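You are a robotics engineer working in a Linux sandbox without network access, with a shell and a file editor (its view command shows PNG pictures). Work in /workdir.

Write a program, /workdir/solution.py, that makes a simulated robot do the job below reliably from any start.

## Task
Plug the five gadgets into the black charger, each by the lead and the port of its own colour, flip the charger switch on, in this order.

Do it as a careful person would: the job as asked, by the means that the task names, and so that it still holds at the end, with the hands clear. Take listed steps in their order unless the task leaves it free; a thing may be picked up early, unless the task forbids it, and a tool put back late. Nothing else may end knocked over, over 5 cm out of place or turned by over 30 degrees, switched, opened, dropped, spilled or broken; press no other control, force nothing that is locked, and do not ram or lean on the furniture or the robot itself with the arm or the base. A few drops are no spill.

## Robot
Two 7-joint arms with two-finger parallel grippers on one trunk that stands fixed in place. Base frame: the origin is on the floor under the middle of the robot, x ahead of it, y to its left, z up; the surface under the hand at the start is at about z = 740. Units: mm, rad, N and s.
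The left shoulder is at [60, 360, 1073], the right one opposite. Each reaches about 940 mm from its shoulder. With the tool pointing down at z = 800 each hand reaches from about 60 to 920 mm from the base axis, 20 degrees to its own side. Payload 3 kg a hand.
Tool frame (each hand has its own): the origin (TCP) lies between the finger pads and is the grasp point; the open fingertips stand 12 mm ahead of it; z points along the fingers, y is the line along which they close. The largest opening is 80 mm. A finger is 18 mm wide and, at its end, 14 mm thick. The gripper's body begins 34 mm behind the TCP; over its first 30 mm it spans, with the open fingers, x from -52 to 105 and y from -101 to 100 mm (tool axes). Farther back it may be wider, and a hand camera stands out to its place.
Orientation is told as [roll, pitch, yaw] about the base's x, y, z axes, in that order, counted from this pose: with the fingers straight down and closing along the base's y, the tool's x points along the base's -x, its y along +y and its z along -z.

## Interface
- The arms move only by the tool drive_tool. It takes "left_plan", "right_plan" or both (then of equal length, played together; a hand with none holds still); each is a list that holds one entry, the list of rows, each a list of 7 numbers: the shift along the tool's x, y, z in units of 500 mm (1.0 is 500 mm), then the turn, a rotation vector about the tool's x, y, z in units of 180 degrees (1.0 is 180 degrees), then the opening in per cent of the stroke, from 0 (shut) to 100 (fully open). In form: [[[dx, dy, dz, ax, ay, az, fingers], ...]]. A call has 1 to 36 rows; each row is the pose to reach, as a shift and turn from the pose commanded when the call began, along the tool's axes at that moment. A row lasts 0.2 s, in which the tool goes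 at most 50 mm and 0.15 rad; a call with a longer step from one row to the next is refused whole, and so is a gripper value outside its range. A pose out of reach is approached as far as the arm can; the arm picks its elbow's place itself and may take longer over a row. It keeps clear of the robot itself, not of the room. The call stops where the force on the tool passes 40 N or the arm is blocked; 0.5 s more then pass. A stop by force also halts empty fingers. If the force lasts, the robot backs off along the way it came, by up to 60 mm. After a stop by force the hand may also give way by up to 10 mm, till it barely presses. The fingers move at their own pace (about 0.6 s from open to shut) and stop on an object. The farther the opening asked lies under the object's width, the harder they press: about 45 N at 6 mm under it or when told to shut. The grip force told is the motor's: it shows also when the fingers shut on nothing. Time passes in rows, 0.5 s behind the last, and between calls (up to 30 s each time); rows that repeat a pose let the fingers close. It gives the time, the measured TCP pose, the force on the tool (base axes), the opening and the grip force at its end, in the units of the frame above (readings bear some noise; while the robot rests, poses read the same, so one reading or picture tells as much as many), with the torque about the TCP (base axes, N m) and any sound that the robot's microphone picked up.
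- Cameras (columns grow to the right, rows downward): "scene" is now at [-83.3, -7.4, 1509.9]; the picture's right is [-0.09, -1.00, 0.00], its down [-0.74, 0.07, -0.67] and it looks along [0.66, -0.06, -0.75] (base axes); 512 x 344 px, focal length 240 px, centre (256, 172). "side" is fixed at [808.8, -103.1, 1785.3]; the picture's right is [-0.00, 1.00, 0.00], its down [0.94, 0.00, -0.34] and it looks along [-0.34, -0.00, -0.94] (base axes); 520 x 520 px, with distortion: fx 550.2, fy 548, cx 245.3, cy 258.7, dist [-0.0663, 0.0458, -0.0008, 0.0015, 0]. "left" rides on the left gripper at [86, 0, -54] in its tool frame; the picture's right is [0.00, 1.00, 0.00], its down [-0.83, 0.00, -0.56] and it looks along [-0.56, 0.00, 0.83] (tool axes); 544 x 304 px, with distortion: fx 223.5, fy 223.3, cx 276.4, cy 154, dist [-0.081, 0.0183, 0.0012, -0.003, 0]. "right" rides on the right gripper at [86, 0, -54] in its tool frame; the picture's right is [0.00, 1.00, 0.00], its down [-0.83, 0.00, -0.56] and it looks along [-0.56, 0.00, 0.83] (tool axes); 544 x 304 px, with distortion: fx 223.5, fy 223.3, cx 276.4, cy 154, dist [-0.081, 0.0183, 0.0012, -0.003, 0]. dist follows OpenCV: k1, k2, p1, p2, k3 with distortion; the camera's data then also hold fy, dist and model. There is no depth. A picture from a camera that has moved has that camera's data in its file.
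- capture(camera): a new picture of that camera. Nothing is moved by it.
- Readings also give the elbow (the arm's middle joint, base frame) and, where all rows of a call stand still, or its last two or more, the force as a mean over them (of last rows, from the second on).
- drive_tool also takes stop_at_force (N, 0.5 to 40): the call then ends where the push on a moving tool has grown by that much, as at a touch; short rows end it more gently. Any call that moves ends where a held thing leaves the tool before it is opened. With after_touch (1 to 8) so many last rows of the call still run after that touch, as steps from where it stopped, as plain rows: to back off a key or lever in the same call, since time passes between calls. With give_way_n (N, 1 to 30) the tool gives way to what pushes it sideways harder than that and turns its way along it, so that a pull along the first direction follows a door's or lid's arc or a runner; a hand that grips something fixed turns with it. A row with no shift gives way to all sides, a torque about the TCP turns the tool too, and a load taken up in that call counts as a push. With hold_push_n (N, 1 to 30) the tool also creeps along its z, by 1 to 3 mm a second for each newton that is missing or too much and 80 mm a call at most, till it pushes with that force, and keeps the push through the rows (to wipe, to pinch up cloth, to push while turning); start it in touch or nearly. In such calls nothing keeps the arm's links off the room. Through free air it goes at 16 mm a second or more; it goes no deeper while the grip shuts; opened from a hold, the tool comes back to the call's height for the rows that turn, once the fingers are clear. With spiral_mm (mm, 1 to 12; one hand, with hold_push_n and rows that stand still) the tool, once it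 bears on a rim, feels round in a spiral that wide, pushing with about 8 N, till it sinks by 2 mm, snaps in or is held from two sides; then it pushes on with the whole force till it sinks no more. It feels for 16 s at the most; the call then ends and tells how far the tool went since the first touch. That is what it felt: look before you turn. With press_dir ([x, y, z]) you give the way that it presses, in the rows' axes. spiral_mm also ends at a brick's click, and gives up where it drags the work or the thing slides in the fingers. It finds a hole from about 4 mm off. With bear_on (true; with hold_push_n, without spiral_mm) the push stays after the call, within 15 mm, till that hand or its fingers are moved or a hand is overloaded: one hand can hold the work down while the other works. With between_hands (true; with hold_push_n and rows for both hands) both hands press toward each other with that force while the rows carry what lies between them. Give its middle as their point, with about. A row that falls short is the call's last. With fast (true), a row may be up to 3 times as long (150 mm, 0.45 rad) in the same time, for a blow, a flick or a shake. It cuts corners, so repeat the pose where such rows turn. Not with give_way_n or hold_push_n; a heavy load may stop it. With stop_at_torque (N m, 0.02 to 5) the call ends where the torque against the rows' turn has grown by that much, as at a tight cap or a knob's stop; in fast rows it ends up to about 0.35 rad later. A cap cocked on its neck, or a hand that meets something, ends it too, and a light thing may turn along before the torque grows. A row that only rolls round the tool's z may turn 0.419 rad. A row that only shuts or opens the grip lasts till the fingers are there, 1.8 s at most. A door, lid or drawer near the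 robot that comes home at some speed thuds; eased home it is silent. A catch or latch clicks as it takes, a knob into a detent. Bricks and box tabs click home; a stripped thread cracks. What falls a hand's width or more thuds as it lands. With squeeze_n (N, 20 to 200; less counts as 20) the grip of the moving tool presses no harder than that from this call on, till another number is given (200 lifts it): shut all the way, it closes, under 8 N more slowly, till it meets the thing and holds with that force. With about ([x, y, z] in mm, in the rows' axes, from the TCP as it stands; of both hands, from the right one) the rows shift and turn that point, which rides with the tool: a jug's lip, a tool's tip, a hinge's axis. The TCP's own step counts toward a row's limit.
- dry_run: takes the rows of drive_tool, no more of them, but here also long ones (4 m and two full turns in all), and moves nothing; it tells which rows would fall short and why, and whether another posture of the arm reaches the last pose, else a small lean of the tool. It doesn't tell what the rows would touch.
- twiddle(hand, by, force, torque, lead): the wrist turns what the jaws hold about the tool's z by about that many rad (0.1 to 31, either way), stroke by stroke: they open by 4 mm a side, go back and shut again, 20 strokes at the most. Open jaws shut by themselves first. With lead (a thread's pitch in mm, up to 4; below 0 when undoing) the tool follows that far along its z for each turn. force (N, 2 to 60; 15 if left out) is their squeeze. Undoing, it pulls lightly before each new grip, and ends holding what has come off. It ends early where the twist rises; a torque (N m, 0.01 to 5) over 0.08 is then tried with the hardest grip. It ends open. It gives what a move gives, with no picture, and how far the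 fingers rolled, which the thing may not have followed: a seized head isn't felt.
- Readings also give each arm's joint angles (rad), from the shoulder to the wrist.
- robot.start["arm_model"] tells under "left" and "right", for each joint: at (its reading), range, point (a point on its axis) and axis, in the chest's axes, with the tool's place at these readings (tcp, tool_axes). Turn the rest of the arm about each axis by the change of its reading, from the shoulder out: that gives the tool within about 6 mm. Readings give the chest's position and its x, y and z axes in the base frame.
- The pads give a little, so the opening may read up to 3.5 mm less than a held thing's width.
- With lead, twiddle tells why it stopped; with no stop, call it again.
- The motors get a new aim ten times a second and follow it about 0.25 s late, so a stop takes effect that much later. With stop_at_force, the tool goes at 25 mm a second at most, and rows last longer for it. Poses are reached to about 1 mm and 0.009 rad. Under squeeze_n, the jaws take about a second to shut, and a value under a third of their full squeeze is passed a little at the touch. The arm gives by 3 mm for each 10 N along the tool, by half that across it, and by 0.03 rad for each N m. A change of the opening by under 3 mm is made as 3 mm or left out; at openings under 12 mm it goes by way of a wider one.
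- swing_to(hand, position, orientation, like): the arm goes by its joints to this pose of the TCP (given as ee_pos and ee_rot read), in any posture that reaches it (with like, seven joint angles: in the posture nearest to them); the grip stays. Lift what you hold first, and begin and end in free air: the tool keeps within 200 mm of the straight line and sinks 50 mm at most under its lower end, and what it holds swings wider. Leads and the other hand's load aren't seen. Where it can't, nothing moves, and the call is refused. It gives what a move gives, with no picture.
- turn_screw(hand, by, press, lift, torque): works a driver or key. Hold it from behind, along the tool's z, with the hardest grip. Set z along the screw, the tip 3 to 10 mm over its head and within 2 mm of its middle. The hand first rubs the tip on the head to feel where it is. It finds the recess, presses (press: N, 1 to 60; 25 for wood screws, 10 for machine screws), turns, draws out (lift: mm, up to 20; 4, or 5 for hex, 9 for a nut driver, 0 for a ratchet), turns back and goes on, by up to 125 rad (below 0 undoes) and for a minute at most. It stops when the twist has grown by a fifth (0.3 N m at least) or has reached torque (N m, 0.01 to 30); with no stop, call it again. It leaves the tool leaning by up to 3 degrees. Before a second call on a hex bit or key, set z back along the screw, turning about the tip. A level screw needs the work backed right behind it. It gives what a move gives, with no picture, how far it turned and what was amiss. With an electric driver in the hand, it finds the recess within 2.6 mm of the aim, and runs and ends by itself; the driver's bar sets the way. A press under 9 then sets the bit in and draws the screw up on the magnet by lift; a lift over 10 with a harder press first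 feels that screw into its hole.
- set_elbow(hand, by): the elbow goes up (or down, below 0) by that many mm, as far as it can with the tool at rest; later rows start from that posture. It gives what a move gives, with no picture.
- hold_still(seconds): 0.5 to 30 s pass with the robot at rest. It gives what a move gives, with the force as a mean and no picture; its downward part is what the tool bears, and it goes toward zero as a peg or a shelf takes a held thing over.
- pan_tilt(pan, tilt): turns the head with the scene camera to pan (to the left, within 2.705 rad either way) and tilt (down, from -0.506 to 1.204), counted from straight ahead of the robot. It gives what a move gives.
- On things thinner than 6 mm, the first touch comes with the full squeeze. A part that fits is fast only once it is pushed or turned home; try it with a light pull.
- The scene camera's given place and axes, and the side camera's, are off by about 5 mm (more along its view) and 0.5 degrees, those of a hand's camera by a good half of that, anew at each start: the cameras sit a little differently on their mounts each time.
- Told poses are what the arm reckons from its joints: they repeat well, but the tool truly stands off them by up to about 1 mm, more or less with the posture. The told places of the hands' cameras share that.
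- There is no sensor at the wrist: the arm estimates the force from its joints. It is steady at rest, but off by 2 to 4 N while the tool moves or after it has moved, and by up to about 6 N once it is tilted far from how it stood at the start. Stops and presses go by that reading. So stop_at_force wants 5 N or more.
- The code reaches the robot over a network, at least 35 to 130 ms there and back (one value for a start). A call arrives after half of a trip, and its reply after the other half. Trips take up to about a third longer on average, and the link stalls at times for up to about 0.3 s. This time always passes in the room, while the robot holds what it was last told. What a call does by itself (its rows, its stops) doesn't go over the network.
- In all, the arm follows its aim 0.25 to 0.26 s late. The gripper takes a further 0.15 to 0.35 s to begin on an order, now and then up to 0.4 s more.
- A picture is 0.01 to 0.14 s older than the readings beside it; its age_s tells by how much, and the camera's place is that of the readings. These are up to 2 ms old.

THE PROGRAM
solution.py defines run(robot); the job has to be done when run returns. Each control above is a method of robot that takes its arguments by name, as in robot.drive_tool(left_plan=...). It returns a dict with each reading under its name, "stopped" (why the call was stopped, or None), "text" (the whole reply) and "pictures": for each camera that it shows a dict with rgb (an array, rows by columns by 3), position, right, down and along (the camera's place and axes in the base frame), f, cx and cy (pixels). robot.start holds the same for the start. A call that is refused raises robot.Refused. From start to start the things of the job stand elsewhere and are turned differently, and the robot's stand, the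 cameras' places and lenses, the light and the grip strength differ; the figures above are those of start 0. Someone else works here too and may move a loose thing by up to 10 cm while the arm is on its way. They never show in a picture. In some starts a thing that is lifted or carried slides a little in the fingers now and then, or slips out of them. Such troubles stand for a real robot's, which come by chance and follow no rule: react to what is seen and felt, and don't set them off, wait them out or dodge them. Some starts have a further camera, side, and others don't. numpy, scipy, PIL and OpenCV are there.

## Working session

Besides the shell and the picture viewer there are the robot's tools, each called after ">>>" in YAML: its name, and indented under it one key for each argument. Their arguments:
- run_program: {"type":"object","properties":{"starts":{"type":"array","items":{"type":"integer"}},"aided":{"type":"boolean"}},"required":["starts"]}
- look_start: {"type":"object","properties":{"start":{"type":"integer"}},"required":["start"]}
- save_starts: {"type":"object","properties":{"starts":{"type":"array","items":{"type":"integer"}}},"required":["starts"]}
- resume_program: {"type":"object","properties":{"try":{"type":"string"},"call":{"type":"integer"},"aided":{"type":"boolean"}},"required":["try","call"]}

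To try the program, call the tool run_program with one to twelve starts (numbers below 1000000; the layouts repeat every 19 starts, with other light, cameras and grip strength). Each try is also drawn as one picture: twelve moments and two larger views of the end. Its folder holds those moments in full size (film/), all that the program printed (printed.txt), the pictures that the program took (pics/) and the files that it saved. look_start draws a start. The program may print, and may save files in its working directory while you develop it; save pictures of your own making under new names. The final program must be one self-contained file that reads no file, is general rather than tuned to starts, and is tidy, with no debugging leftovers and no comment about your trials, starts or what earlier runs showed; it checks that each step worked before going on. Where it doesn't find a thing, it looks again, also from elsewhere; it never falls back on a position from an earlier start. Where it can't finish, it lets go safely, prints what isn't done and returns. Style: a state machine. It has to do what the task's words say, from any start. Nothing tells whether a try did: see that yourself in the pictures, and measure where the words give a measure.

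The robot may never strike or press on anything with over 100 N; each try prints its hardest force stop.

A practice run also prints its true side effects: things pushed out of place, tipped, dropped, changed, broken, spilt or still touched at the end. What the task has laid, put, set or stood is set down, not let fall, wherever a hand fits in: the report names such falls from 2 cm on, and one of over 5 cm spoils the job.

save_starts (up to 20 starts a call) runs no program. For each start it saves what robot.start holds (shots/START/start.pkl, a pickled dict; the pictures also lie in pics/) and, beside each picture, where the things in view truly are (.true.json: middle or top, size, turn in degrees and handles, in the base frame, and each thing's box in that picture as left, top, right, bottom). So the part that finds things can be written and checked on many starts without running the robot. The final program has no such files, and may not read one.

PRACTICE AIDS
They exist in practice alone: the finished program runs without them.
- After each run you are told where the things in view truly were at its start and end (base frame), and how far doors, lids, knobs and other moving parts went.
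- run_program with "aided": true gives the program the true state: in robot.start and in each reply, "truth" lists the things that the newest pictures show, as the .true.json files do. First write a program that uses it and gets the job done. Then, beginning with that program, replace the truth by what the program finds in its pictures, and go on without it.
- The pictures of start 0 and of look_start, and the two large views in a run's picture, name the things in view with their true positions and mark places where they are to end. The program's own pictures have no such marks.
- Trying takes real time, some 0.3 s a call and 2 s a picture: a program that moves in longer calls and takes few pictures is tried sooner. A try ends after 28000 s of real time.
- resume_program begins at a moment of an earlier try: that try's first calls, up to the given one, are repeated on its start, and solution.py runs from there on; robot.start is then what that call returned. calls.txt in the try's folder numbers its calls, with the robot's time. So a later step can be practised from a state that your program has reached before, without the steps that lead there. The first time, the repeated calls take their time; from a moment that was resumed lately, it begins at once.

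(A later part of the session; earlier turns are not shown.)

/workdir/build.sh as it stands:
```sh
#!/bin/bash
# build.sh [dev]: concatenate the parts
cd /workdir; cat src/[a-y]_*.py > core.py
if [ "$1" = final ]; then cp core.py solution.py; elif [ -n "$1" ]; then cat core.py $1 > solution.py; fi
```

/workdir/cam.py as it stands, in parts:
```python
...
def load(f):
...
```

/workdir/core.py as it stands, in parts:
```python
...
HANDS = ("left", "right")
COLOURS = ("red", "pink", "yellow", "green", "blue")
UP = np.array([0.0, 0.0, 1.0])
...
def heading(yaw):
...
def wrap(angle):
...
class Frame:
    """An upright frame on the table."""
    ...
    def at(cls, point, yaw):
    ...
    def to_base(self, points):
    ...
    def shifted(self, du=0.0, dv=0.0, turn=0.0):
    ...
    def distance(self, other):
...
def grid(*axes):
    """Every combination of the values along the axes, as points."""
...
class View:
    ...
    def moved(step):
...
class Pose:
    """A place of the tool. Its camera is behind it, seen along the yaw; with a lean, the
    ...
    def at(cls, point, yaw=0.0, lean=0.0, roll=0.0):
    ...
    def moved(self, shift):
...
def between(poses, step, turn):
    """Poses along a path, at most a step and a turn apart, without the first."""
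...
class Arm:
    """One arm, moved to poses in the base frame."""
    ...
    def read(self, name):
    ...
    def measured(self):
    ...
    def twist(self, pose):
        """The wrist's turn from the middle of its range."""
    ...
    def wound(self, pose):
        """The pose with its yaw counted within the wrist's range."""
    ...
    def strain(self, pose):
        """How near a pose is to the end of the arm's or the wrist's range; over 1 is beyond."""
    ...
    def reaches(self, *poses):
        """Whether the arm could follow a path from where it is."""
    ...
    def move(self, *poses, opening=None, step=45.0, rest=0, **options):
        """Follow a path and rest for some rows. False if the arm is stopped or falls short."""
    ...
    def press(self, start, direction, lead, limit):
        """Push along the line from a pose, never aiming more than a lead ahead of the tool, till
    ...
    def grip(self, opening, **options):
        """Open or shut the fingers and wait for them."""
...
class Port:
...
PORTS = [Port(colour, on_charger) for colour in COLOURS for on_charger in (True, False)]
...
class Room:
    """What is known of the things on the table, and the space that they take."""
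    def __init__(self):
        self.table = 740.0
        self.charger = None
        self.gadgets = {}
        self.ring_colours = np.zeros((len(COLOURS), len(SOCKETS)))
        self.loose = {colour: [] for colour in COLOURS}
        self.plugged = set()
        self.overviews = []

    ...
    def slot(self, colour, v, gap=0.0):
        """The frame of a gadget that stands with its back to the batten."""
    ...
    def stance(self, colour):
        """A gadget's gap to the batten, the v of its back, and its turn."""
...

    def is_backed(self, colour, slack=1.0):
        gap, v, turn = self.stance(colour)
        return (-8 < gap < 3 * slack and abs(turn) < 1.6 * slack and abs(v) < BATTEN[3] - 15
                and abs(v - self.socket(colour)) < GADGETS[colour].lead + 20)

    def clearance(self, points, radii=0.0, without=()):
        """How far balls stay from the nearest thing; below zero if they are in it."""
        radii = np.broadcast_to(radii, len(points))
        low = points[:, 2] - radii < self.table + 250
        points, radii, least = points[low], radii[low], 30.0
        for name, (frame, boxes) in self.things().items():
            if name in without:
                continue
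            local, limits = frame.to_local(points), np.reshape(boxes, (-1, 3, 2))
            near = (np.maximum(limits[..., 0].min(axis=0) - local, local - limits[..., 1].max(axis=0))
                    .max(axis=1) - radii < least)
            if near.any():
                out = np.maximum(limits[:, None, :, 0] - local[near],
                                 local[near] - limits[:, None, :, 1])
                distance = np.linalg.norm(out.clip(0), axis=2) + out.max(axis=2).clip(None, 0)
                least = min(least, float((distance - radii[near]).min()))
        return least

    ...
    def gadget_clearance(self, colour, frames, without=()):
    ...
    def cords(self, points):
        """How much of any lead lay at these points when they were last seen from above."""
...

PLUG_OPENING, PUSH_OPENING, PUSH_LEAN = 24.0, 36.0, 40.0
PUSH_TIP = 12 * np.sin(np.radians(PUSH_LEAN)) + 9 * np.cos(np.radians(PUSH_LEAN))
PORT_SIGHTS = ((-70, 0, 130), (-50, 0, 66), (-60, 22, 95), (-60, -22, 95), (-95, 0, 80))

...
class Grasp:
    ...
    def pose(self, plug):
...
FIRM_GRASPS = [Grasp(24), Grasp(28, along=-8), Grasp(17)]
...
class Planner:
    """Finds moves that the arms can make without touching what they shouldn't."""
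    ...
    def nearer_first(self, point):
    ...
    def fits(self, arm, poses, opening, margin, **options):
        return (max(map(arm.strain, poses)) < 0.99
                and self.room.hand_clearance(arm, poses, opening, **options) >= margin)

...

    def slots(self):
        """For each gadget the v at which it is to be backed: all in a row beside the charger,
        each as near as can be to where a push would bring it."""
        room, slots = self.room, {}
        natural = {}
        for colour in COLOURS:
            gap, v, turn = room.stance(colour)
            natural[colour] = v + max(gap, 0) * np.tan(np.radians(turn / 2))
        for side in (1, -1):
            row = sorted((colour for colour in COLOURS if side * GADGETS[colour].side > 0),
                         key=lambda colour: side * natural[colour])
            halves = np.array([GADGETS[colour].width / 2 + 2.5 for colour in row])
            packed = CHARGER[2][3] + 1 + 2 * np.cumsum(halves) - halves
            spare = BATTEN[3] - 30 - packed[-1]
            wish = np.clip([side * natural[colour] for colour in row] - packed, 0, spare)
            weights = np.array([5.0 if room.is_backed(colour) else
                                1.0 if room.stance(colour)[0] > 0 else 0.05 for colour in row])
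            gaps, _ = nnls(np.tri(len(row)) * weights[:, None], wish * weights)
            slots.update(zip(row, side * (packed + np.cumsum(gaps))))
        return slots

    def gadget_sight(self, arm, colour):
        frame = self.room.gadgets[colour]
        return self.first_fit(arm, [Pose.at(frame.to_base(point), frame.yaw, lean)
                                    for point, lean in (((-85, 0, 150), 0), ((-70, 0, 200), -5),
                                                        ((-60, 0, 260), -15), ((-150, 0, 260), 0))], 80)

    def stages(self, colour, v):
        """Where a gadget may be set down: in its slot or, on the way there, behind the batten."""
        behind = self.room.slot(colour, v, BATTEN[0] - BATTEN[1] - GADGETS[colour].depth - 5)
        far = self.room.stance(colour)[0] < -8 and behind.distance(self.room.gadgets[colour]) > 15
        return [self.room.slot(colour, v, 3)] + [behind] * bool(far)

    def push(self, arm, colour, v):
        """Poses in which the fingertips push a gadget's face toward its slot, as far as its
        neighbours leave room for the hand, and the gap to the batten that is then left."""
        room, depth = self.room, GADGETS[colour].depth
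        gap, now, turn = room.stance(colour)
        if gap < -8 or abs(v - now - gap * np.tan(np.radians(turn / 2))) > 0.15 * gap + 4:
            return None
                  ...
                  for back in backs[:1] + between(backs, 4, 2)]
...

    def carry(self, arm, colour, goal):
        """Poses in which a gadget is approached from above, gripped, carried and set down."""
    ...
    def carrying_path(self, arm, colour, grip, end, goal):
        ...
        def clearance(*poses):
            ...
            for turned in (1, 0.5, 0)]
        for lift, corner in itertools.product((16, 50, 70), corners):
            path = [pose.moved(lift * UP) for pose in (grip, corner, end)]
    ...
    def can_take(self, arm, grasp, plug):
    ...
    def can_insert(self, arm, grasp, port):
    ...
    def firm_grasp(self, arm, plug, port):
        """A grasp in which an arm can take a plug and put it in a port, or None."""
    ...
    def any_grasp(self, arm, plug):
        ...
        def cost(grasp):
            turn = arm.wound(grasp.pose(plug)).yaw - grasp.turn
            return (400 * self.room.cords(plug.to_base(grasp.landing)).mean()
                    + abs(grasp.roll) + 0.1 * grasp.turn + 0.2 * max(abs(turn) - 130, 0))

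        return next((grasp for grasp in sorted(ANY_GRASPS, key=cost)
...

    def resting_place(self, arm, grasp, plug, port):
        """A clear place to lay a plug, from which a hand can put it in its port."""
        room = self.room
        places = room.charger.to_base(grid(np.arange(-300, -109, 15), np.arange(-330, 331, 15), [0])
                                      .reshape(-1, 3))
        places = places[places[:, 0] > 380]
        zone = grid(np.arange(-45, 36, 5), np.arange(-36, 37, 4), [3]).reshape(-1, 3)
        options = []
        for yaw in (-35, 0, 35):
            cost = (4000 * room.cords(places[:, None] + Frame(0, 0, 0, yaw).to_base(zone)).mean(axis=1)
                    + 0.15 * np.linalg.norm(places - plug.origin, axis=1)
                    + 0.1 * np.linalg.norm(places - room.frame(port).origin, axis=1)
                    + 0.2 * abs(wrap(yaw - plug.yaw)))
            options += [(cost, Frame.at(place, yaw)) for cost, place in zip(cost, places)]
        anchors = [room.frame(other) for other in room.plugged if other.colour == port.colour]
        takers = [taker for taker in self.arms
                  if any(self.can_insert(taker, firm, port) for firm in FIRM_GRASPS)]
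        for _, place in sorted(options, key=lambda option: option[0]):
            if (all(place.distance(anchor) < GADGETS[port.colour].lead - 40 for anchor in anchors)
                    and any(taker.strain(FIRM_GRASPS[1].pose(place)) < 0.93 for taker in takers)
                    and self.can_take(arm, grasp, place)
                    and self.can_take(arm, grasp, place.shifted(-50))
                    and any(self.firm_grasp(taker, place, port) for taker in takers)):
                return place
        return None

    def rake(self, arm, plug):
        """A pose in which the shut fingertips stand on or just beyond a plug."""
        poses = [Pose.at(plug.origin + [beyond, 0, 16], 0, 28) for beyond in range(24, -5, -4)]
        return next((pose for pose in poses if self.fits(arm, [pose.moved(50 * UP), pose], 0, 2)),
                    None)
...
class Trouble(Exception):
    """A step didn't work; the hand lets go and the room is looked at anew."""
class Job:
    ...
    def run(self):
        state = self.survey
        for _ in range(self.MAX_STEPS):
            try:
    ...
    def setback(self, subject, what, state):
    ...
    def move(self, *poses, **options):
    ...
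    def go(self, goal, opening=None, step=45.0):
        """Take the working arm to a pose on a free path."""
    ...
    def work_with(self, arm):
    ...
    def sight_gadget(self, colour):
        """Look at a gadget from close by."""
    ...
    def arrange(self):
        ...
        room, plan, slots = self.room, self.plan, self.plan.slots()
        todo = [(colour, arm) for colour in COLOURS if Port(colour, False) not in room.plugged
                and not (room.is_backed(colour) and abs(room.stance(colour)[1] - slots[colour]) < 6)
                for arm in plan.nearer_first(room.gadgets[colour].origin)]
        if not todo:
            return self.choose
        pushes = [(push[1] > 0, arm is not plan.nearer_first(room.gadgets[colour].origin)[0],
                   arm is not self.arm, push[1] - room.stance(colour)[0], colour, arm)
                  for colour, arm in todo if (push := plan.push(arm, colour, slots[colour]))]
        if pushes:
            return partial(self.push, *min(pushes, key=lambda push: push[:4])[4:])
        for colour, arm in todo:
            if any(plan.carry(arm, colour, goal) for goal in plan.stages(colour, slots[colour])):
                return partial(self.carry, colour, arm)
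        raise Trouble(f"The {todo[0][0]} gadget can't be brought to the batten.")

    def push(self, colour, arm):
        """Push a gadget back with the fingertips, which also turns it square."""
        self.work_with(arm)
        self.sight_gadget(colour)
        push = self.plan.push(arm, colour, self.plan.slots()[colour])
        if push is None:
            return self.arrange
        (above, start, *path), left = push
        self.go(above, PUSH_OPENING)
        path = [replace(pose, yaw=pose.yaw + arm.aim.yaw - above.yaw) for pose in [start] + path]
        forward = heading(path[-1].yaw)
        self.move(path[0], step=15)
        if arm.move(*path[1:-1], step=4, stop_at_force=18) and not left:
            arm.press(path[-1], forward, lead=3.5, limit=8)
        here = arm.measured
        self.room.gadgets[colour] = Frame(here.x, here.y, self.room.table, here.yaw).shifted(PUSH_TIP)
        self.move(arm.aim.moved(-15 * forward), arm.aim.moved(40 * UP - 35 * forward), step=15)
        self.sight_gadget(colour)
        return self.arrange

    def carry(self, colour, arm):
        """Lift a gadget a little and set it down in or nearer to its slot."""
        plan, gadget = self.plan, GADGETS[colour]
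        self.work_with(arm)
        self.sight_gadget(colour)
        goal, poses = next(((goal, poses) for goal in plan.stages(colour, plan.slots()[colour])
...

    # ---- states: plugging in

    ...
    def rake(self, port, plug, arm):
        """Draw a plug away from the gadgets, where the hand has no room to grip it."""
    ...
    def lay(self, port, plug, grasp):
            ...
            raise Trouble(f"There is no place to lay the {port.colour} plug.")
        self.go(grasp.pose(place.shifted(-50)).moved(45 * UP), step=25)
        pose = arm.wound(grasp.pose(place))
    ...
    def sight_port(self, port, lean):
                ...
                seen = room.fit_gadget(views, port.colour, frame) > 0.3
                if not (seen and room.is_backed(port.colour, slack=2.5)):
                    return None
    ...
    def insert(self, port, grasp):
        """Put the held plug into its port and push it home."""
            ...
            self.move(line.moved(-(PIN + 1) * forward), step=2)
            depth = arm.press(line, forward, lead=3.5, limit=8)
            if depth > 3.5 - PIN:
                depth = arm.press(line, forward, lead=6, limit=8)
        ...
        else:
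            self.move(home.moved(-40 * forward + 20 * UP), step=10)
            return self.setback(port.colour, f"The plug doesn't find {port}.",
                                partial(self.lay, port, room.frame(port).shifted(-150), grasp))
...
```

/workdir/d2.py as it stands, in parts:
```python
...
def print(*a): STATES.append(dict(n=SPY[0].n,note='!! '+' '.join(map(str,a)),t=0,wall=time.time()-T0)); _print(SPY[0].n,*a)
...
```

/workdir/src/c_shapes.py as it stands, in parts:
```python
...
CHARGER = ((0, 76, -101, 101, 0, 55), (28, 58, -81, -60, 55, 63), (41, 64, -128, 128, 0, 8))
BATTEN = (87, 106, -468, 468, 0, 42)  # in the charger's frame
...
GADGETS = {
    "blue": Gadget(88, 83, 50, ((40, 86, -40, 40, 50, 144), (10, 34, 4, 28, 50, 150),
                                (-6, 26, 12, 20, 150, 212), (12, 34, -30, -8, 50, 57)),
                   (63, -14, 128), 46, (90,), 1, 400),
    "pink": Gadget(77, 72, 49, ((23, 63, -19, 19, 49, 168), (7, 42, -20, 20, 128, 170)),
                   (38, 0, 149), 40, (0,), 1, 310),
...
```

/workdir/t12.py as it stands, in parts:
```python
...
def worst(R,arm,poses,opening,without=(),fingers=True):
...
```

```bash
cd /workdir && cat > ed.py <<'P'
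def sub(path,a,b):
    s=open(path).read(); assert s.count(a)==1,(path,a[:80],s.count(a)); open(path,'w').write(s.replace(a,b))
def cut(path,a,z,b):
    s=open(path).read(); assert s.count(a)==1,(path,a,s.count(a)); i=s.index(a); j=s.index(z,i+len(a)) if z else len(s); open(path,'w').write(s[:i]+b+s[j:])
A,B,C,D,E,F,G,H,I=['src/'+n+'.py' for n in 'a_head b_geom c_shapes d_view e_fit f_arm g_room h_plan i_job'.split()]
P
python - <<'P'
from ed import *
sub(G,'''        self.gadgets = {}
''','''        self.gadgets = {}
        self.backed = {}
''')
cut(G,'    def is_backed(','    def clearance(','''    def is_backed(self, colour):
        """Whether a gadget still stands where it was felt to meet the batten."""
        frame, felt = self.gadgets[colour], self.backed.get(colour)
        return felt is not None and frame.distance(felt) < 7 and abs(wrap(frame.yaw - felt.yaw)) < 6

''')
cut(H,'PLUG_OPENING, PUSH_OPENING','PORT_SIGHTS','''PLUG_OPENING, PUSH_OPENING = 24.0, 36.0
PUSH_TIP = 14.3                      # how far the fingertips stand ahead of the tool in a push
PUSHES = ((40, 38), (34, 32), (29, 27))  # the hand's lean and height
LAYING_RUN = 100.0
''')
cut(H,'    def slots(self):','    def gadget_sight','''    def drift(self, colour):
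        """The v at which a push brings a gadget to the batten, and how far it can be steered."""
        gap, v, turn = self.room.stance(colour)
        return v + max(gap, 0) * np.tan(np.radians(turn / 2)), 0.15 * gap + 4 if gap > -8 else -1

    def slots(self):
        """For each gadget the v at which it is to be backed: all in a row beside the charger, as
        near as can be to where a push brings them, with more room for those that are carried."""
        room, slots = self.room, {}
        for side in (1, -1):
            row = sorted((colour for colour in COLOURS if side * GADGETS[colour].side > 0),
                         key=lambda colour: GADGETS[colour].lead)
            natural, play = np.transpose([self.drift(colour) for colour in row])
            halves = np.array([GADGETS[colour].width / 2 + 2 for colour in row])
            packed = CHARGER[2][3] + 2 * np.cumsum(halves) - halves
            spare = BATTEN[3] - 28 - packed[-1]
            weights = np.array([5.0 if room.is_backed(colour) else 1.0 for colour in row])
            weights[(play < 0) | (side * natural < packed - play)] = 0.05
            gaps, _ = nnls(np.tri(len(row)) * weights[:, None],
                           np.clip(side * natural - packed, 0, spare) * weights)
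            gaps = np.append(gaps, spare - gaps.sum())
            for k, colour in enumerate(row):
                if abs(packed[k] + gaps[:k + 1].sum() - side * natural[k]) > max(play[k], 0):
                    margin = min(14, (gaps[k] + gaps[k + 1]) / 2)
                    gaps[k:k + 2] += np.clip(0, margin - gaps[k], gaps[k + 1] - margin) * np.array([1, -1])
                slots[colour] = side * (packed[k] + gaps[:k + 1].sum())
        return slots

''')
sub(H,'return [self.room.slot(colour, v, 3)]','return [self.room.slot(colour, v, gap) for gap in (8, 20)]')
cut(H,'''        gap, now, turn = room.stance(colour)
        if gap < -8''','    def carry(','''        natural, play = self.drift(colour)
        if abs(v - natural) > play:
            return None
        backs = [frame.shifted(depth) for frame in (room.gadgets[colour], room.slot(colour, v))]
        backs = [Pose.at(back.origin, back.yaw) for back in backs]
        frames = [Frame.at(back.position, back.yaw).shifted(-depth)
                  for back in backs[:1] + between(backs, 4, 2)]
        if room.gadget_clearance(colour, frames, without=("batten",)) < -2:
            return None
        pushes = []
        for lean, height in PUSHES:
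            poses = [Pose.at(frame.to_base([-PUSH_TIP, 0, height]), frame.yaw, lean)
                     for frame in [frames[0].shifted(-12)] + frames]
            poses.insert(0, poses[0].moved(40 * UP - 20 * heading(poses[0].yaw)))
            clear = list(itertools.takewhile(
                lambda pose: self.fits(arm, [pose], PUSH_OPENING, 2, without=(colour,)), poses))
            if (len(clear) >= min(len(poses), 7)
                    and self.fits(arm, poses[2:3], PUSH_OPENING, 1, fingers=False)):
                pushes.append((clear, 4 * (len(poses) - len(clear))))
        return min(pushes, key=lambda push: push[1], default=None)

''')
sub(H,'''neighbours leave room for the hand, and the gap to the batten that is then left."""''','''neighbours leave room for the hand, and about how far it then still has to go."""''')
sub(H,'(16, 50, 70)','(16, 49, 70)')
sub(H,'max(map(arm.strain, poses)) < 0.99','max(map(arm.strain, poses)) < 0.994')
cut(H,'    def resting_place(','    def rake(','''    def resting_place(self, arm, grasp, plug, port):
        """A clear place to lay a plug, from which a hand can put it in its port even if its lead
        turns it somewhat."""
        room = self.room
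        places = room.charger.to_base(grid(np.arange(-300, -109, 15), np.arange(-330, 331, 15), [0])
                                      .reshape(-1, 3))
        zone = grid(np.arange(-45, 36, 5), np.arange(-36, 37, 4), [3]).reshape(-1, 3)
        options = []
        for yaw in (-55, -30, 0, 30, 55):
            starts = places - LAYING_RUN * heading(yaw)
            cost = (4000 * room.cords(places[:, None] + Frame(0, 0, 0, yaw).to_base(zone)).mean(axis=1)
                    + 0.15 * np.linalg.norm(starts - plug.origin, axis=1)
                    + 0.1 * np.linalg.norm(places - room.frame(port).origin, axis=1)
                    + 0.3 * abs(wrap(yaw - plug.yaw)))
            options += [(cost, Frame.at(place, yaw)) for cost, place, start
                        in zip(cost, places, starts) if start[0] > 345]
        anchors = [room.frame(other) for other in room.plugged if other.colour == port.colour]
        takers = [taker for taker in self.arms
                  if any(self.can_insert(taker, firm, port) for firm in FIRM_GRASPS)]
        for _, place in sorted(options, key=lambda option: option[0]):
            run, turned = place.shifted(-LAYING_RUN), [place.shifted(turn=turn) for turn in (-35, 35)]
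            if (all(max(place.distance(anchor), run.distance(anchor))
                    < GADGETS[port.colour].lead - 20 for anchor in anchors)
                    and any(all(taker.strain(FIRM_GRASPS[1].pose(frame)) < 0.97 for frame in turned)
                            and self.firm_grasp(taker, place, port) for taker in takers)
                    and self.can_take(arm, grasp, place) and self.can_take(arm, grasp, run)):
                return place
        return None

''')
sub(H,'''            turn = arm.wound(grasp.pose(plug)).yaw - grasp.turn
            return (400 * self.room.cords(plug.to_base(grasp.landing)).mean()
                    + abs(grasp.roll) + 0.1 * grasp.turn + 0.2 * max(abs(turn) - 130, 0))
''','''            turn = arm.twist(grasp.pose(plug)) - arm.twist(Pose(0, 0, 0, grasp.turn))
            return (400 * self.room.cords(plug.to_base(grasp.landing)).mean()
                    + abs(grasp.roll) + 0.2 * grasp.turn + 0.5 * max(abs(turn) - 180, 0))
''')
# job
cut(I,'''        todo = [(colour, arm) for colour in COLOURS if Port''','''    # ---- states: plugging in''','''        todo = [(colour, arm) for colour in COLOURS if Port(colour, False) not in room.plugged
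                and not (room.is_backed(colour) and abs(room.stance(colour)[1] - slots[colour]) < 8)
                for arm in plan.nearer_first(room.gadgets[colour].origin)]
        if not todo:
            return self.choose
        pushes = [(self.setbacks[colour, "push"], push[1] > 0,
                   arm is not plan.nearer_first(room.gadgets[colour].origin)[0],
                   arm is not self.arm, push[1] - room.stance(colour)[0], colour, arm)
                  for colour, arm in todo if self.setbacks[colour, "push"] % 3 < 2
                  and (push := plan.push(arm, colour, slots[colour]))]
        if pushes:
            return partial(self.push, *min(pushes, key=lambda push: push[:5])[5:])
        for colour, arm in sorted(todo, key=lambda job: -abs(plan.drift(job[0])[0] - slots[job[0]])):
            if any(plan.carry(arm, colour, goal) for goal in plan.stages(colour, slots[colour])):
                return partial(self.carry, colour, arm)
        raise Trouble(f"The {todo[0][0]} gadget can't be brought to the batten.")

    def push(self, colour, arm):
        """Push a gadget back with the fingertips, which also turns it square."""
        room = self.room
        self.work_with(arm)
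        self.sight_gadget(colour)
        push = self.plan.push(arm, colour, self.plan.slots()[colour])
        if push is None:
            return self.arrange
        (above, start, *path), left = push
        forward, gap = heading(path[-1].yaw), room.stance(colour)[0]
        self.go(above, PUSH_OPENING)
        self.move(start, step=15)
        arm.move(*path, step=4, stop_at_force=12)
        felt = (not left and (arm.measured.position - path[-1].position) @ forward > -9
                and arm.press(path[-1], forward, lead=3.5, limit=10) < 10)
        here = arm.measured
        room.gadgets[colour] = Frame(here.x, here.y, room.table, here.yaw).shifted(PUSH_TIP)
        self.move(arm.aim.moved(-15 * forward), arm.aim.moved(40 * UP - 35 * forward), step=15)
        self.sight_gadget(colour)
        if felt and room.stance(colour)[0] < 9 and abs(room.stance(colour)[2]) < 5:
            room.backed[colour] = room.gadgets[colour]
        elif room.stance(colour)[0] > gap - 6:
            return self.setback((colour, "push"), f"The {colour} gadget didn't slide.", self.arrange)
        return self.arrange

    def carry(self, colour, arm):
        """Lift a gadget a little and set it down in or nearer to its slot. If it meets anything,
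        put it back."""
        plan = self.plan
        self.work_with(arm)
        self.sight_gadget(colour)
        goal, poses = next(((goal, poses) for goal in plan.stages(colour, plan.slots()[colour])
                            if (poses := plan.carry(arm, colour, goal))), (None, None))
        if poses is None:
            return self.arrange
        above, grip, *path, end = poses
        self.go(above, 80)
        self.move(grip, step=5, stop_at_force=10)
        arm.grip(0)
        if abs(arm.width - GADGETS[colour].hold_width) > 8:
            raise Trouble(f"The fingers didn't get the {colour} gadget.")
        self.resting_height = grip.z
        self.move(path[0], step=8)
        if arm.move(*path[1:], step=8, stop_at_force=12) and self.set_down(end):
            self.room.gadgets[colour] = goal
        elif arm.width > 2:
            way = path[:1] + between(path, 8, 3)
            done = np.argmin([np.linalg.norm(pose.position - arm.aim.position) for pose in way])
            self.move(*way[done::-1], step=8)
            self.set_down(grip)
            self.setback(colour, f"The {colour} gadget met something on its way.", None)
        self.resting_height = None
        arm.grip(80)
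        self.move(arm.aim.moved(45 * UP), step=15)
        self.setbacks[colour, "push"] += -self.setbacks[colour, "push"] % 3
        self.sight_gadget(colour)
        return self.arrange

    def set_down(self, pose):
        """Lower what the hand holds till it touches. False if that is well above the table."""
        self.arm.move(pose.moved(-2 * UP), step=3, stop_at_force=9)
        return self.arm.measured.z < pose.z + 18

''')
sub(I,'place.shifted(-50)).moved(45 * UP)','place.shifted(-LAYING_RUN)).moved(35 * UP)')
sub(I,'room.is_backed(port.colour, slack=2.5)','room.is_backed(port.colour)')
cut(I,'''            depth = arm.press(line, forward, lead=3.5, limit=8)
''','''        else:
            self.move(home.moved(-40''','''            for lead in (3.5, 6, 8.5):
                depth = arm.press(line, forward, lead, limit=6)
            if depth > -3:
                break
''')
sub(I,'''        for _ in range(self.MAX_STEPS):''','''        for _ in range(self.MAX_STEPS):''')
P
./build.sh && cat > t11.py <<'P'
from dev import *
import pickle,sys
class FR:
    def __init__(s,n): s.start=pickle.load(open(f'shots/{n}/start.pkl','rb'))
def mk(s):
    D=pickle.load(open('rooms19.pkl','rb'))[114+s%19]
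    R=Room(); R.charger=Frame(*D['charger']); R.gadgets={c:Frame(*f) for c,f in D['gadgets'].items()}; R.ring_colours=D['rings']; R.loose={c:[Frame(*f) for f in D['loose'][c]] for c in COLOURS}
    arms=[Arm(FR(s%19),h) for h in HANDS]; return R,arms,Planner(R,arms)
def arrange(R,arms,P):
    out=[]
    for it in range(18):
        sl=P.slots(); todo=[c for c in COLOURS if not (R.is_backed(c) and abs(R.stance(c)[1]-sl[c])<8)]
        if not todo: break
        ps=[(p[1]>0,a is not P.nearer_first(R.gadgets[c].origin)[0],p[1]-R.stance(c)[0],c,a,p) for c in todo for a in P.nearer_first(R.gadgets[c].origin) if (p:=P.push(a,c,sl[c]))]
        if ps:
            *_,c,a,(poses,left)=min(ps,key=lambda t:t[:3]); out.append('p'+c[0]+a.hand[0].upper()+(f'{left:.0f}' if left else '')+(f'/{poses[0].lean:.0f}' if poses[0].lean!=40 else ''))
            f=Frame(poses[-1].x,poses[-1].y,740,poses[-1].yaw).shifted(PUSH_TIP); R.gadgets[c]=f
            if not left: R.backed[c]=f
            continue
        todo.sort(key=lambda c:-abs(P.drift(c)[0]-sl[c]))
        m=next(((c,a,p,g) for c in todo for a in P.nearer_first(R.gadgets[c].origin) for g in P.stages(c,sl[c]) if (p:=P.carry(a,c,g))),None)
        if not m: out.append(f'STUCK{todo}'); break
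        c,a,p,g=m; out.append(f"C{c[0]}{a.hand[0].upper()}({sl[c]:.0f},y{p[1].yaw:.0f},l{p[1].lean:.0f},z{p[2].z-p[1].z:.0f},s{max(map(a.strain,p)):.3f})"+('' if P.gadget_sight(a,c) else 'nosight')); R.gadgets[c]=g
    return out
if __name__=='__main__':
  for s in (map(int,sys.argv[1:]) if sys.argv[1:] else range(19)):
    R,arms,P=mk(s); t=time.time(); out=arrange(R,arms,P)
    print(s,round(time.time()-t,1),' '.join(out),[round(R.stance(c)[1]) for c in ('blue','pink','yellow','green','red')],
      [str(p) for p in PORTS if not any(P.can_insert(a,g,p) for a in arms for g in FIRM_GRASPS)],flush=True)
P
python t11.py
```

```text
0 0.7 ppL pbR CrR(-417,y84,l0,z16,s0.796) CrR(-417,y90,l0,z16,s0.802) CrR(-417,y90,l0,z16,s0.802) CrR(-417,y90,l0,z16,s0.802) CrR(-417,y90,l0,z16,s0.802) CrR(-417,y90,l0,z16,s0.802) CrR(-417,y90,l0,z16,s0.802) CrR(-417,y90,l0,z16,s0.802) CrR(-417,y90,l0,z16,s0.802) CrR(-417,y90,l0,z16,s0.802) CyR(-175,y-91,l0,z16,s0.944) CyR(-175,y-90,l0,z16,s0.937) CyR(-175,y-90,l0,z16,s0.937) CyR(-175,y-90,l0,z16,s0.937) CyR(-175,y-90,l0,z16,s0.937) CyR(-175,y-90,l0,z16,s0.937) [312, 190, -175, -279, -417] ['the yellow gadget']
1 0.6 prR/29 pgL CyR(-180,y-95,l0,z16,s0.974) pyR CpL(181,y2,l0,z16,s0.794) CpL(181,y0,l0,z16,s0.797) CpL(181,y0,l0,z16,s0.797) CpL(181,y0,l0,z16,s0.797) CpL(181,y0,l0,z16,s0.797) CpL(181,y0,l0,z16,s0.797) CpL(181,y0,l0,z16,s0.797) CpL(181,y0,l0,z16,s0.797) CpL(181,y0,l0,z16,s0.797) CpL(181,y0,l0,z16,s0.797) CpL(181,y0,l0,z16,s0.797) CpL(181,y0,l0,z16,s0.797) CpL(181,y0,l0,z16,s0.797) CpL(181,y0,l0,z16,s0.797) [298, 181, -180, -269, -420] ['the pink gadget']
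2 0.7 pbL/34 prR/34 ppL pyR52 CyR(-192,y76,l-12,z16,s0.861) pgR/34 CyR(-192,y-90,l0,z16,s0.940) CyR(-192,y-90,l0,z16,s0.940) CyR(-192,y-90,l0,z16,s0.940) CyR(-192,y-90,l0,z16,s0.940) CyR(-192,y-90,l0,z16,s0.940) CyR(-192,y-90,l0,z16,s0.940) CyR(-192,y-90,l0,z16,s0.940) CyR(-192,y-90,l0,z16,s0.940) CyR(-192,y-90,l0,z16,s0.940) CyR(-192,y-90,l0,z16,s0.940) CyR(-192,y-90,l0,z16,s0.940) CyR(-192,y-90,l0,z16,s0.940) [306, 180, -192, -291, -416] []
3 1.2 prR/29 ppL12/34 pbR20 ppL/34 CyR(-186,y78,l28,z16,s0.990) CyR(-186,y-90,l0,z49,s0.954) pyL CbL(284,y92,l0,z16,s0.949) CbL(284,y90,l0,z16,s0.938) CbL(284,y90,l0,z16,s0.938) CbL(284,y90,l0,z16,s0.938) CbL(284,y90,l0,z16,s0.938) CbL(284,y90,l0,z16,s0.938) CbL(284,y90,l0,z16,s0.938) CbL(284,y90,l0,z16,s0.938) CbL(284,y90,l0,z16,s0.938) CbL(284,y90,l0,z16,s0.938) CbL(284,y90,l0,z16,s0.938) [284, 178, -186, -284, -399] []
4 0.3 ppL/29 pbR CyR(-183,y-83,l0,z16,s0.938) pgL pyL CrR(-390,y86,l0,z16,s0.719) CrR(-390,y90,l0,z16,s0.722) CrR(-390,y90,l0,z16,s0.722) CrR(-390,y90,l0,z16,s0.722) CrR(-390,y90,l0,z16,s0.722) CrR(-390,y90,l0,z16,s0.722) CrR(-390,y90,l0,z16,s0.722) CrR(-390,y90,l0,z16,s0.722) CrR(-390,y90,l0,z16,s0.722) CrR(-390,y90,l0,z16,s0.722) CrR(-390,y90,l0,z16,s0.722) CrR(-390,y90,l0,z16,s0.722) CrR(-390,y90,l0,z16,s0.722) [288, 182, -183, -275, -390] []
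5 0.6 ppL/34 prR/29 CyR(-186,y-75,l0,z16,s0.937) pyL CgR(-281,y-1,l24,z16,s0.834) CgR(-281,y0,l24,z16,s0.831) CgR(-281,y0,l24,z16,s0.831) CgR(-281,y0,l24,z16,s0.831) CgR(-281,y0,l24,z16,s0.831) CgR(-281,y0,l24,z16,s0.831) CgR(-281,y0,l24,z16,s0.831) CgR(-281,y0,l24,z16,s0.831) CgR(-281,y0,l24,z16,s0.831) CgR(-281,y0,l24,z16,s0.831) CgR(-281,y0,l24,z16,s0.831) CgR(-281,y0,l24,z16,s0.831) CgR(-281,y0,l24,z16,s0.831) CgR(-281,y0,l24,z16,s0.831) [313, 206, -186, -281, -402] []
6 0.2 ppL/34 pgR pbL/34 prR pyR [290, 181, -174, -308, -407] []
7 1.9 ppL pbL CyR(-180,y-78,l0,z16,s0.939) pgR pyR CrR(-361,y32,l40,z49,s0.990) prR [283, 170, -180, -269, -361] []
8 0.4 pgR pbL/34 ppL pyR prR/34 [324, 192, -177, -281, -421] []
9 0.8 pbL/34 ppL CrR(-414,y94,l0,z16,s0.889) CrR(-414,y90,l0,z16,s0.880) CrR(-414,y90,l0,z16,s0.880) CrR(-414,y90,l0,z16,s0.880) CrR(-414,y90,l0,z16,s0.880) CrR(-414,y90,l0,z16,s0.880) CrR(-414,y90,l0,z16,s0.880) CrR(-414,y90,l0,z16,s0.880) CrR(-414,y90,l0,z16,s0.880) CrR(-414,y90,l0,z16,s0.880) CrR(-414,y90,l0,z16,s0.880) CrR(-414,y90,l0,z16,s0.880) CrR(-414,y90,l0,z16,s0.880) CrR(-414,y90,l0,z16,s0.880) CrR(-414,y90,l0,z16,s0.880) CrR(-414,y90,l0,z16,s0.880) [282, 166, -172, -285, -414] ['the red port of the charger', 'the red gadget', 'the green port of the charger']
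10 0.5 ppL8/34 pbL/34 ppL pgR4 pyR prR/34 pgR [313, 197, -184, -289, -406] []
11 0.6 prR/29 ppL pbL/34 pyR4 pgR/34 CyR(-184,y-91,l0,z16,s0.948) CyR(-184,y-90,l0,z16,s0.937) CyR(-184,y-90,l0,z16,s0.937) CyR(-184,y-90,l0,z16,s0.937) CyR(-184,y-90,l0,z16,s0.937) CyR(-184,y-90,l0,z16,s0.937) CyR(-184,y-90,l0,z16,s0.937) CyR(-184,y-90,l0,z16,s0.937) CyR(-184,y-90,l0,z16,s0.937) CyR(-184,y-90,l0,z16,s0.937) CyR(-184,y-90,l0,z16,s0.937) CyR(-184,y-90,l0,z16,s0.937) CyR(-184,y-90,l0,z16,s0.937) [274, 176, -184, -293, -424] []
12 0.4 pgR/34 pyR CpL(166,y-10,l0,z16,s0.787) ppL/29 CrR(-392,y96,l0,z16,s0.788) prR/29 CbL(308,y88,l0,z16,s0.937) CbL(308,y90,l0,z16,s0.937) CbL(308,y90,l0,z16,s0.937) CbL(308,y90,l0,z16,s0.937) CbL(308,y90,l0,z16,s0.937) CbL(308,y90,l0,z16,s0.937) CbL(308,y90,l0,z16,s0.937) CbL(308,y90,l0,z16,s0.937) CbL(308,y90,l0,z16,s0.937) CbL(308,y90,l0,z16,s0.937) CbL(308,y90,l0,z16,s0.937) CbL(308,y90,l0,z16,s0.937) [308, 166, -172, -276, -392] []
13 0.5 ppL pbL pyR36 pgR24/34 prR pyR4 pgR/34 pyR [328, 166, -187, -295, -391] []
14 1.3 ppL16 CyR(-180,y-78,l0,z16,s0.938) CrR(-397,y80,l0,z16,s0.856) CrR(-397,y90,l0,z16,s0.861) CrR(-397,y90,l0,z16,s0.861) CrR(-397,y90,l0,z16,s0.861) CrR(-397,y90,l0,z16,s0.861) CrR(-397,y90,l0,z16,s0.861) CrR(-397,y90,l0,z16,s0.861) CyR(-180,y-90,l0,z16,s0.938) CrR(-397,y90,l0,z16,s0.861) CrR(-397,y90,l0,z16,s0.861) CrR(-397,y90,l0,z16,s0.861) CrR(-397,y90,l0,z16,s0.861) CrR(-397,y90,l0,z16,s0.861) CrR(-397,y90,l0,z16,s0.861) CrR(-397,y90,l0,z16,s0.861) CrR(-397,y90,l0,z16,s0.861) [295, 211, -180, -271, -397] ['the yellow gadget']
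15 0.5 ppR pbR CyR(-176,y-55,l0,z16,s0.938) CrR(-416,y77,l0,z16,s0.718) CrR(-416,y90,l0,z16,s0.725) CrR(-416,y90,l0,z16,s0.725) CrR(-416,y90,l0,z16,s0.725) CrR(-416,y90,l0,z16,s0.725) CrR(-416,y90,l0,z16,s0.725) CrR(-416,y90,l0,z16,s0.725) CrR(-416,y90,l0,z16,s0.725) CrR(-416,y90,l0,z16,s0.725) CrR(-416,y90,l0,z16,s0.725) CrR(-416,y90,l0,z16,s0.725) CrR(-416,y90,l0,z16,s0.725) CrR(-416,y90,l0,z16,s0.725) CrR(-416,y90,l0,z16,s0.725) CrR(-416,y90,l0,z16,s0.725) [272, 187, -176, -269, -416] ['the yellow gadget', 'the green gadget']
16 1.2 pyR20 pbR24 ppL/34 CyR(-172,y85,l0,z16,s0.820) CrR(-399,y88,l0,z16,s0.787) CrR(-399,y90,l0,z16,s0.794) CrR(-399,y90,l0,z16,s0.794) CrR(-399,y90,l0,z16,s0.794) CrR(-399,y90,l0,z16,s0.794) CrR(-399,y90,l0,z16,s0.794) CrR(-399,y90,l0,z16,s0.794) CrR(-399,y90,l0,z16,s0.794) CrR(-399,y90,l0,z16,s0.794) CrR(-399,y90,l0,z16,s0.794) CrR(-399,y90,l0,z16,s0.794) CrR(-399,y90,l0,z16,s0.794) CrR(-399,y90,l0,z16,s0.794) CrR(-399,y90,l0,z16,s0.794) [290, 181, -172, -296, -399] ['the red gadget', 'the yellow gadget']
17 0.5 ppL/34 pgR32 pyL pgR12/34 CrR(-424,y82,l0,z16,s0.784) pgR/34 prR/29 CbL(286,y85,l0,z16,s0.937) CbL(286,y90,l0,z16,s0.937) CbL(286,y90,l0,z16,s0.937) CbL(286,y90,l0,z16,s0.937) CbL(286,y90,l0,z16,s0.937) CbL(286,y90,l0,z16,s0.937) CbL(286,y90,l0,z16,s0.937) CbL(286,y90,l0,z16,s0.937) CbL(286,y90,l0,z16,s0.937) CbL(286,y90,l0,z16,s0.937) CbL(286,y90,l0,z16,s0.937) [286, 184, -172, -313, -424] []
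18 0.5 ppL/34 pgL40 CrR(-438,y74,l0,z16,s0.789) prR/29 CgR(-272,y4,l0,z16,s0.787) pyL CgR(-272,y-0,l0,z16,s0.792) CgR(-272,y-0,l0,z16,s0.792) CgR(-272,y-0,l0,z16,s0.792) CgR(-272,y-0,l0,z16,s0.792) CgR(-272,y-0,l0,z16,s0.792) CgR(-272,y-0,l0,z16,s0.792) CgR(-272,y-0,l0,z16,s0.792) CgR(-272,y-0,l0,z16,s0.792) CgR(-272,y-0,l0,z16,s0.792) CgR(-272,y-0,l0,z16,s0.792) CgR(-272,y-0,l0,z16,s0.792) CgR(-272,y-0,l0,z16,s0.792) [299, 200, -173, -272, -438] []
```

```bash
cd /workdir && cat > t18.py <<'P'
from t12 import *
def why(R,P,arm,c):
    v=P.slots()[c]; depth=GADGETS[c].depth; nat,play=P.drift(c)
    print(c,arm.hand,'slot',round(v),'nat',round(nat),'play',round(play))
    backs=[f.shifted(depth) for f in (R.gadgets[c],R.slot(c,v))]; backs=[Pose.at(b.origin,b.yaw) for b in backs]
    frames=[Frame.at(b.position,b.yaw).shifted(-depth) for b in backs[:1]+between(backs,4,2)]
    print('  gclear',round(R.gadget_clearance(c,frames,without=('batten',)),1))
    for lean,h in PUSHES:
        poses=[Pose.at(f.to_base([-PUSH_TIP,0,h]),f.yaw,lean) for f in [frames[0].shifted(-12)]+frames]
        poses.insert(0,poses[0].moved(40*UP-20*heading(poses[0].yaw)))
        print('  ',lean,'strain',round(max(map(arm.strain,poses)),3),'own',worst(R,arm,poses[2:3],36,fingers=False),'all',worst(R,arm,poses,36,without=(c,)))
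if __name__=='__main__':
  for s,c,k in ((0,'red',1),(0,'green',1),(0,'yellow',1),(9,'red',1),(9,'green',1),(9,'yellow',1),(1,'pink',0),(1,'blue',0),(12,'blue',0),(17,'blue',0)):
    R,arms,P=mk(s); print('L',s,end=' '); why(R,P,arms[k],c)
P
python t18.py
```

```text
L 0 red right slot -417 nat -417 play 7
  gclear 30.0
   40 strain 1.062 own [(3.7, 'green', [-21.0, 101.0, -34.0], [4.0, -10.0, 78.0])] all [(-3.4, 'green', [-21.0, 101.0, -34.0], [11.0, -23.0, 78.0])]
   34 strain 1.019 own [(-0.2, 'green', [-21.0, 101.0, -34.0], [8.0, -11.0, 72.0])] all [(-5.5, 'green', [-21.0, 101.0, -34.0], [14.0, -22.0, 72.0])]
   29 strain 0.982 own [(-3.5, 'green', [-21.0, 101.0, -34.0], [11.0, -12.0, 67.0])] all [(-7.1, 'green', [-21.0, 101.0, -34.0], [15.0, -18.0, 67.0])]
L 0 green right slot -274 nat -274 play 10
  gclear 21.9
   40 strain 1.061 own [] all []
   34 strain 1.021 own [(4.4, 'green', [-52.0, 9.0, -45.0], [4.0, 9.0, 98.0])] all []
   29 strain 0.987 own [(-1.4, 'green', [-52.0, 18.0, -45.0], [9.0, 18.0, 92.0])] all []
L 0 yellow right slot -175 nat -175 play 4
  gclear 4.4
   40 strain 1.024 own [(3.4, 'yellow', [-52.0, -18.0, -45.0], [-3.0, -18.0, 106.0]), (-10.1, 'green', [-21.0, -101.0, -34.0], [25.0, 17.0, 78.0])] all [(-12.5, 'green', [-21.0, -101.0, -34.0], [28.0, 15.0, 78.0])]
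   34 strain 0.985 own [(-3.6, 'yellow', [-52.0, -18.0, -45.0], [4.0, -18.0, 98.0]), (-11.2, 'green', [-21.0, -101.0, -34.0], [29.0, 16.0, 72.0])] all [(-13.5, 'green', [-21.0, -101.0, -34.0], [32.0, 14.0, 72.0])]
   29 strain 0.952 own [(-9.4, 'yellow', [-52.0, 18.0, -45.0], [9.0, 18.0, 92.0]), (-12.1, 'green', [-21.0, -101.0, -34.0], [33.0, 15.0, 67.0])] all [(-14.3, 'green', [-21.0, -101.0, -34.0], [36.0, 13.0, 67.0])]
L 9 red right slot -414 nat -414 play 4
  gclear 30.0
   40 strain 0.991 own [(2.3, 'green', [-21.0, 101.0, -34.0], [11.0, -29.0, 78.0])] all [(-5.0, 'green', [-21.0, 101.0, -45.0], [14.0, -22.0, 86.0])]
   34 strain 0.952 own [(2.2, 'green', [-21.0, 101.0, -45.0], [9.0, -29.0, 81.0])] all [(-4.8, 'green', [-10.0, 101.0, -34.0], [16.0, -22.0, 66.0])]
   29 strain 0.918 own [(2.3, 'green', [-10.0, 101.0, -34.0], [9.0, -29.0, 62.0])] all [(-5.0, 'green', [-11.0, 101.0, -45.0], [14.0, -22.0, 71.0])]
L 9 green right slot -283 nat -283 play 11
  gclear 30.0
   40 strain 1.043 own [] all [(-16.4, 'yellow', [-21.0, 101.0, -34.0], [16.0, -9.0, 78.0])]
   34 strain 1.002 own [(4.4, 'green', [-52.0, 0.0, -45.0], [4.0, -0.0, 98.0])] all [(-20.6, 'yellow', [-21.0, 101.0, -34.0], [21.0, -9.0, 72.0])]
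   29 strain 0.966 own [(-1.4, 'green', [-52.0, 18.0, -45.0], [9.0, 18.0, 92.0])] all [(-24.0, 'yellow', [-21.0, 101.0, -34.0], [24.0, -9.0, 67.0])]
L 9 yellow right slot -172 nat -172 play 10
  gclear 2.2
   40 strain 1.035 own [(3.4, 'yellow', [-52.0, -18.0, -45.0], [-3.0, -18.0, 106.0])] all [(-10.5, 'green', [-21.0, -101.0, -34.0], [32.0, 17.0, 78.0])]
   34 strain 0.994 own [(-3.6, 'yellow', [-52.0, 9.0, -45.0], [4.0, 9.0, 98.0])] all [(-10.9, 'green', [-21.0, -101.0, -34.0], [36.0, 16.0, 72.0])]
   29 strain 0.958 own [(-9.4, 'yellow', [-52.0, 0.0, -45.0], [9.0, 0.0, 92.0])] all [(-11.2, 'green', [-21.0, -101.0, -34.0], [40.0, 16.0, 67.0])]
L 1 pink left slot 181 nat 181 play 6
  gclear 16.4
   40 strain 1.035 own [(2.1, 'blue', [-21.0, 101.0, -34.0], [10.0, 2.0, 78.0])] all [(-0.4, 'blue', [0.0, 101.0, -34.0], [10.0, 4.0, 64.0])]
   34 strain 0.997 own [(2.8, 'blue', [-21.0, 101.0, -45.0], [8.0, 2.0, 81.0])] all [(0.1, 'blue', [-21.0, 101.0, -67.0], [12.0, 4.0, 99.0])]
   29 strain 0.963 own [(2.5, 'blue', [-11.0, 101.0, -34.0], [8.0, 2.0, 62.0])] all [(-0.4, 'blue', [-0.0, 101.0, -45.0], [11.0, 4.0, 66.0])]
L 1 blue left slot 303 nat 303 play 10
  gclear 24.6
   40 strain 1.058 own [] all []
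   34 strain 1.015 own [] all []
   29 strain 0.98 own [(0.6, 'blue', [-52.0, 9.0, -45.0], [9.0, 9.0, 92.0])] all []
L 12 blue left slot 308 nat 308 play 6
  gclear 30.0
   40 strain 1.062 own [] all []
   34 strain 1.019 own [] all []
   29 strain 0.983 own [(0.6, 'blue', [-52.0, 18.0, -45.0], [9.0, 18.0, 92.0])] all []
L 17 blue left slot 286 nat 286 play 8
  gclear 26.2
   40 strain 1.077 own [] all []
   34 strain 1.033 own [] all []
   29 strain 0.996 own [(0.6, 'blue', [-52.0, 18.0, -45.0], [9.0, 18.0, 92.0])] all []
```

```bash
cd /workdir && cat > d3.py <<'P'

def run(robot):
    arms=[Arm(robot,h) for h in HANDS]
    for a in arms: a.move(Pose(590,a.side*500,1080),opening=80)
    print([np.degrees(j['range']).round().tolist() for j in robot.start['arm_model']['left']['joints']] if 'joints' in robot.start['arm_model']['left'] else str(robot.start['arm_model']['left'])[:900])
    def show(a,n,ok=None):
        print(n,ok,np.round(astuple(a.measured)[:5]).astype(int).tolist(),'E',a.read('elbow').round().astype(int).tolist(),np.degrees(a.read('joint angles')).round().astype(int).tolist(),round(a.strain(a.aim),2))
    for a,y in ((arms[0],290),(arms[1],-410),(arms[1],-175)):
      for by in (0,-40,-100):
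        a.move(Pose(560,y,900),rest=1); show(a,f'--{by} sight')
        if by: a.reading=robot.set_elbow(hand=a.hand,by=by); show(a,'elbow')
        for p in (Pose(540,y,830,0,40),Pose(570,y,790,0,40),Pose(630,y,790,0,40)):
            r=a.reaches(p)
            if r: a.move(p,rest=1)
            show(a,'p',r)
        a.move(Pose(560,y,900),rest=1); show(a,'back')
        a.move(Pose(590,a.side*500,1080),rest=1); show(a,'park')
P
./build.sh d3.py
```

```text
(no output)
```

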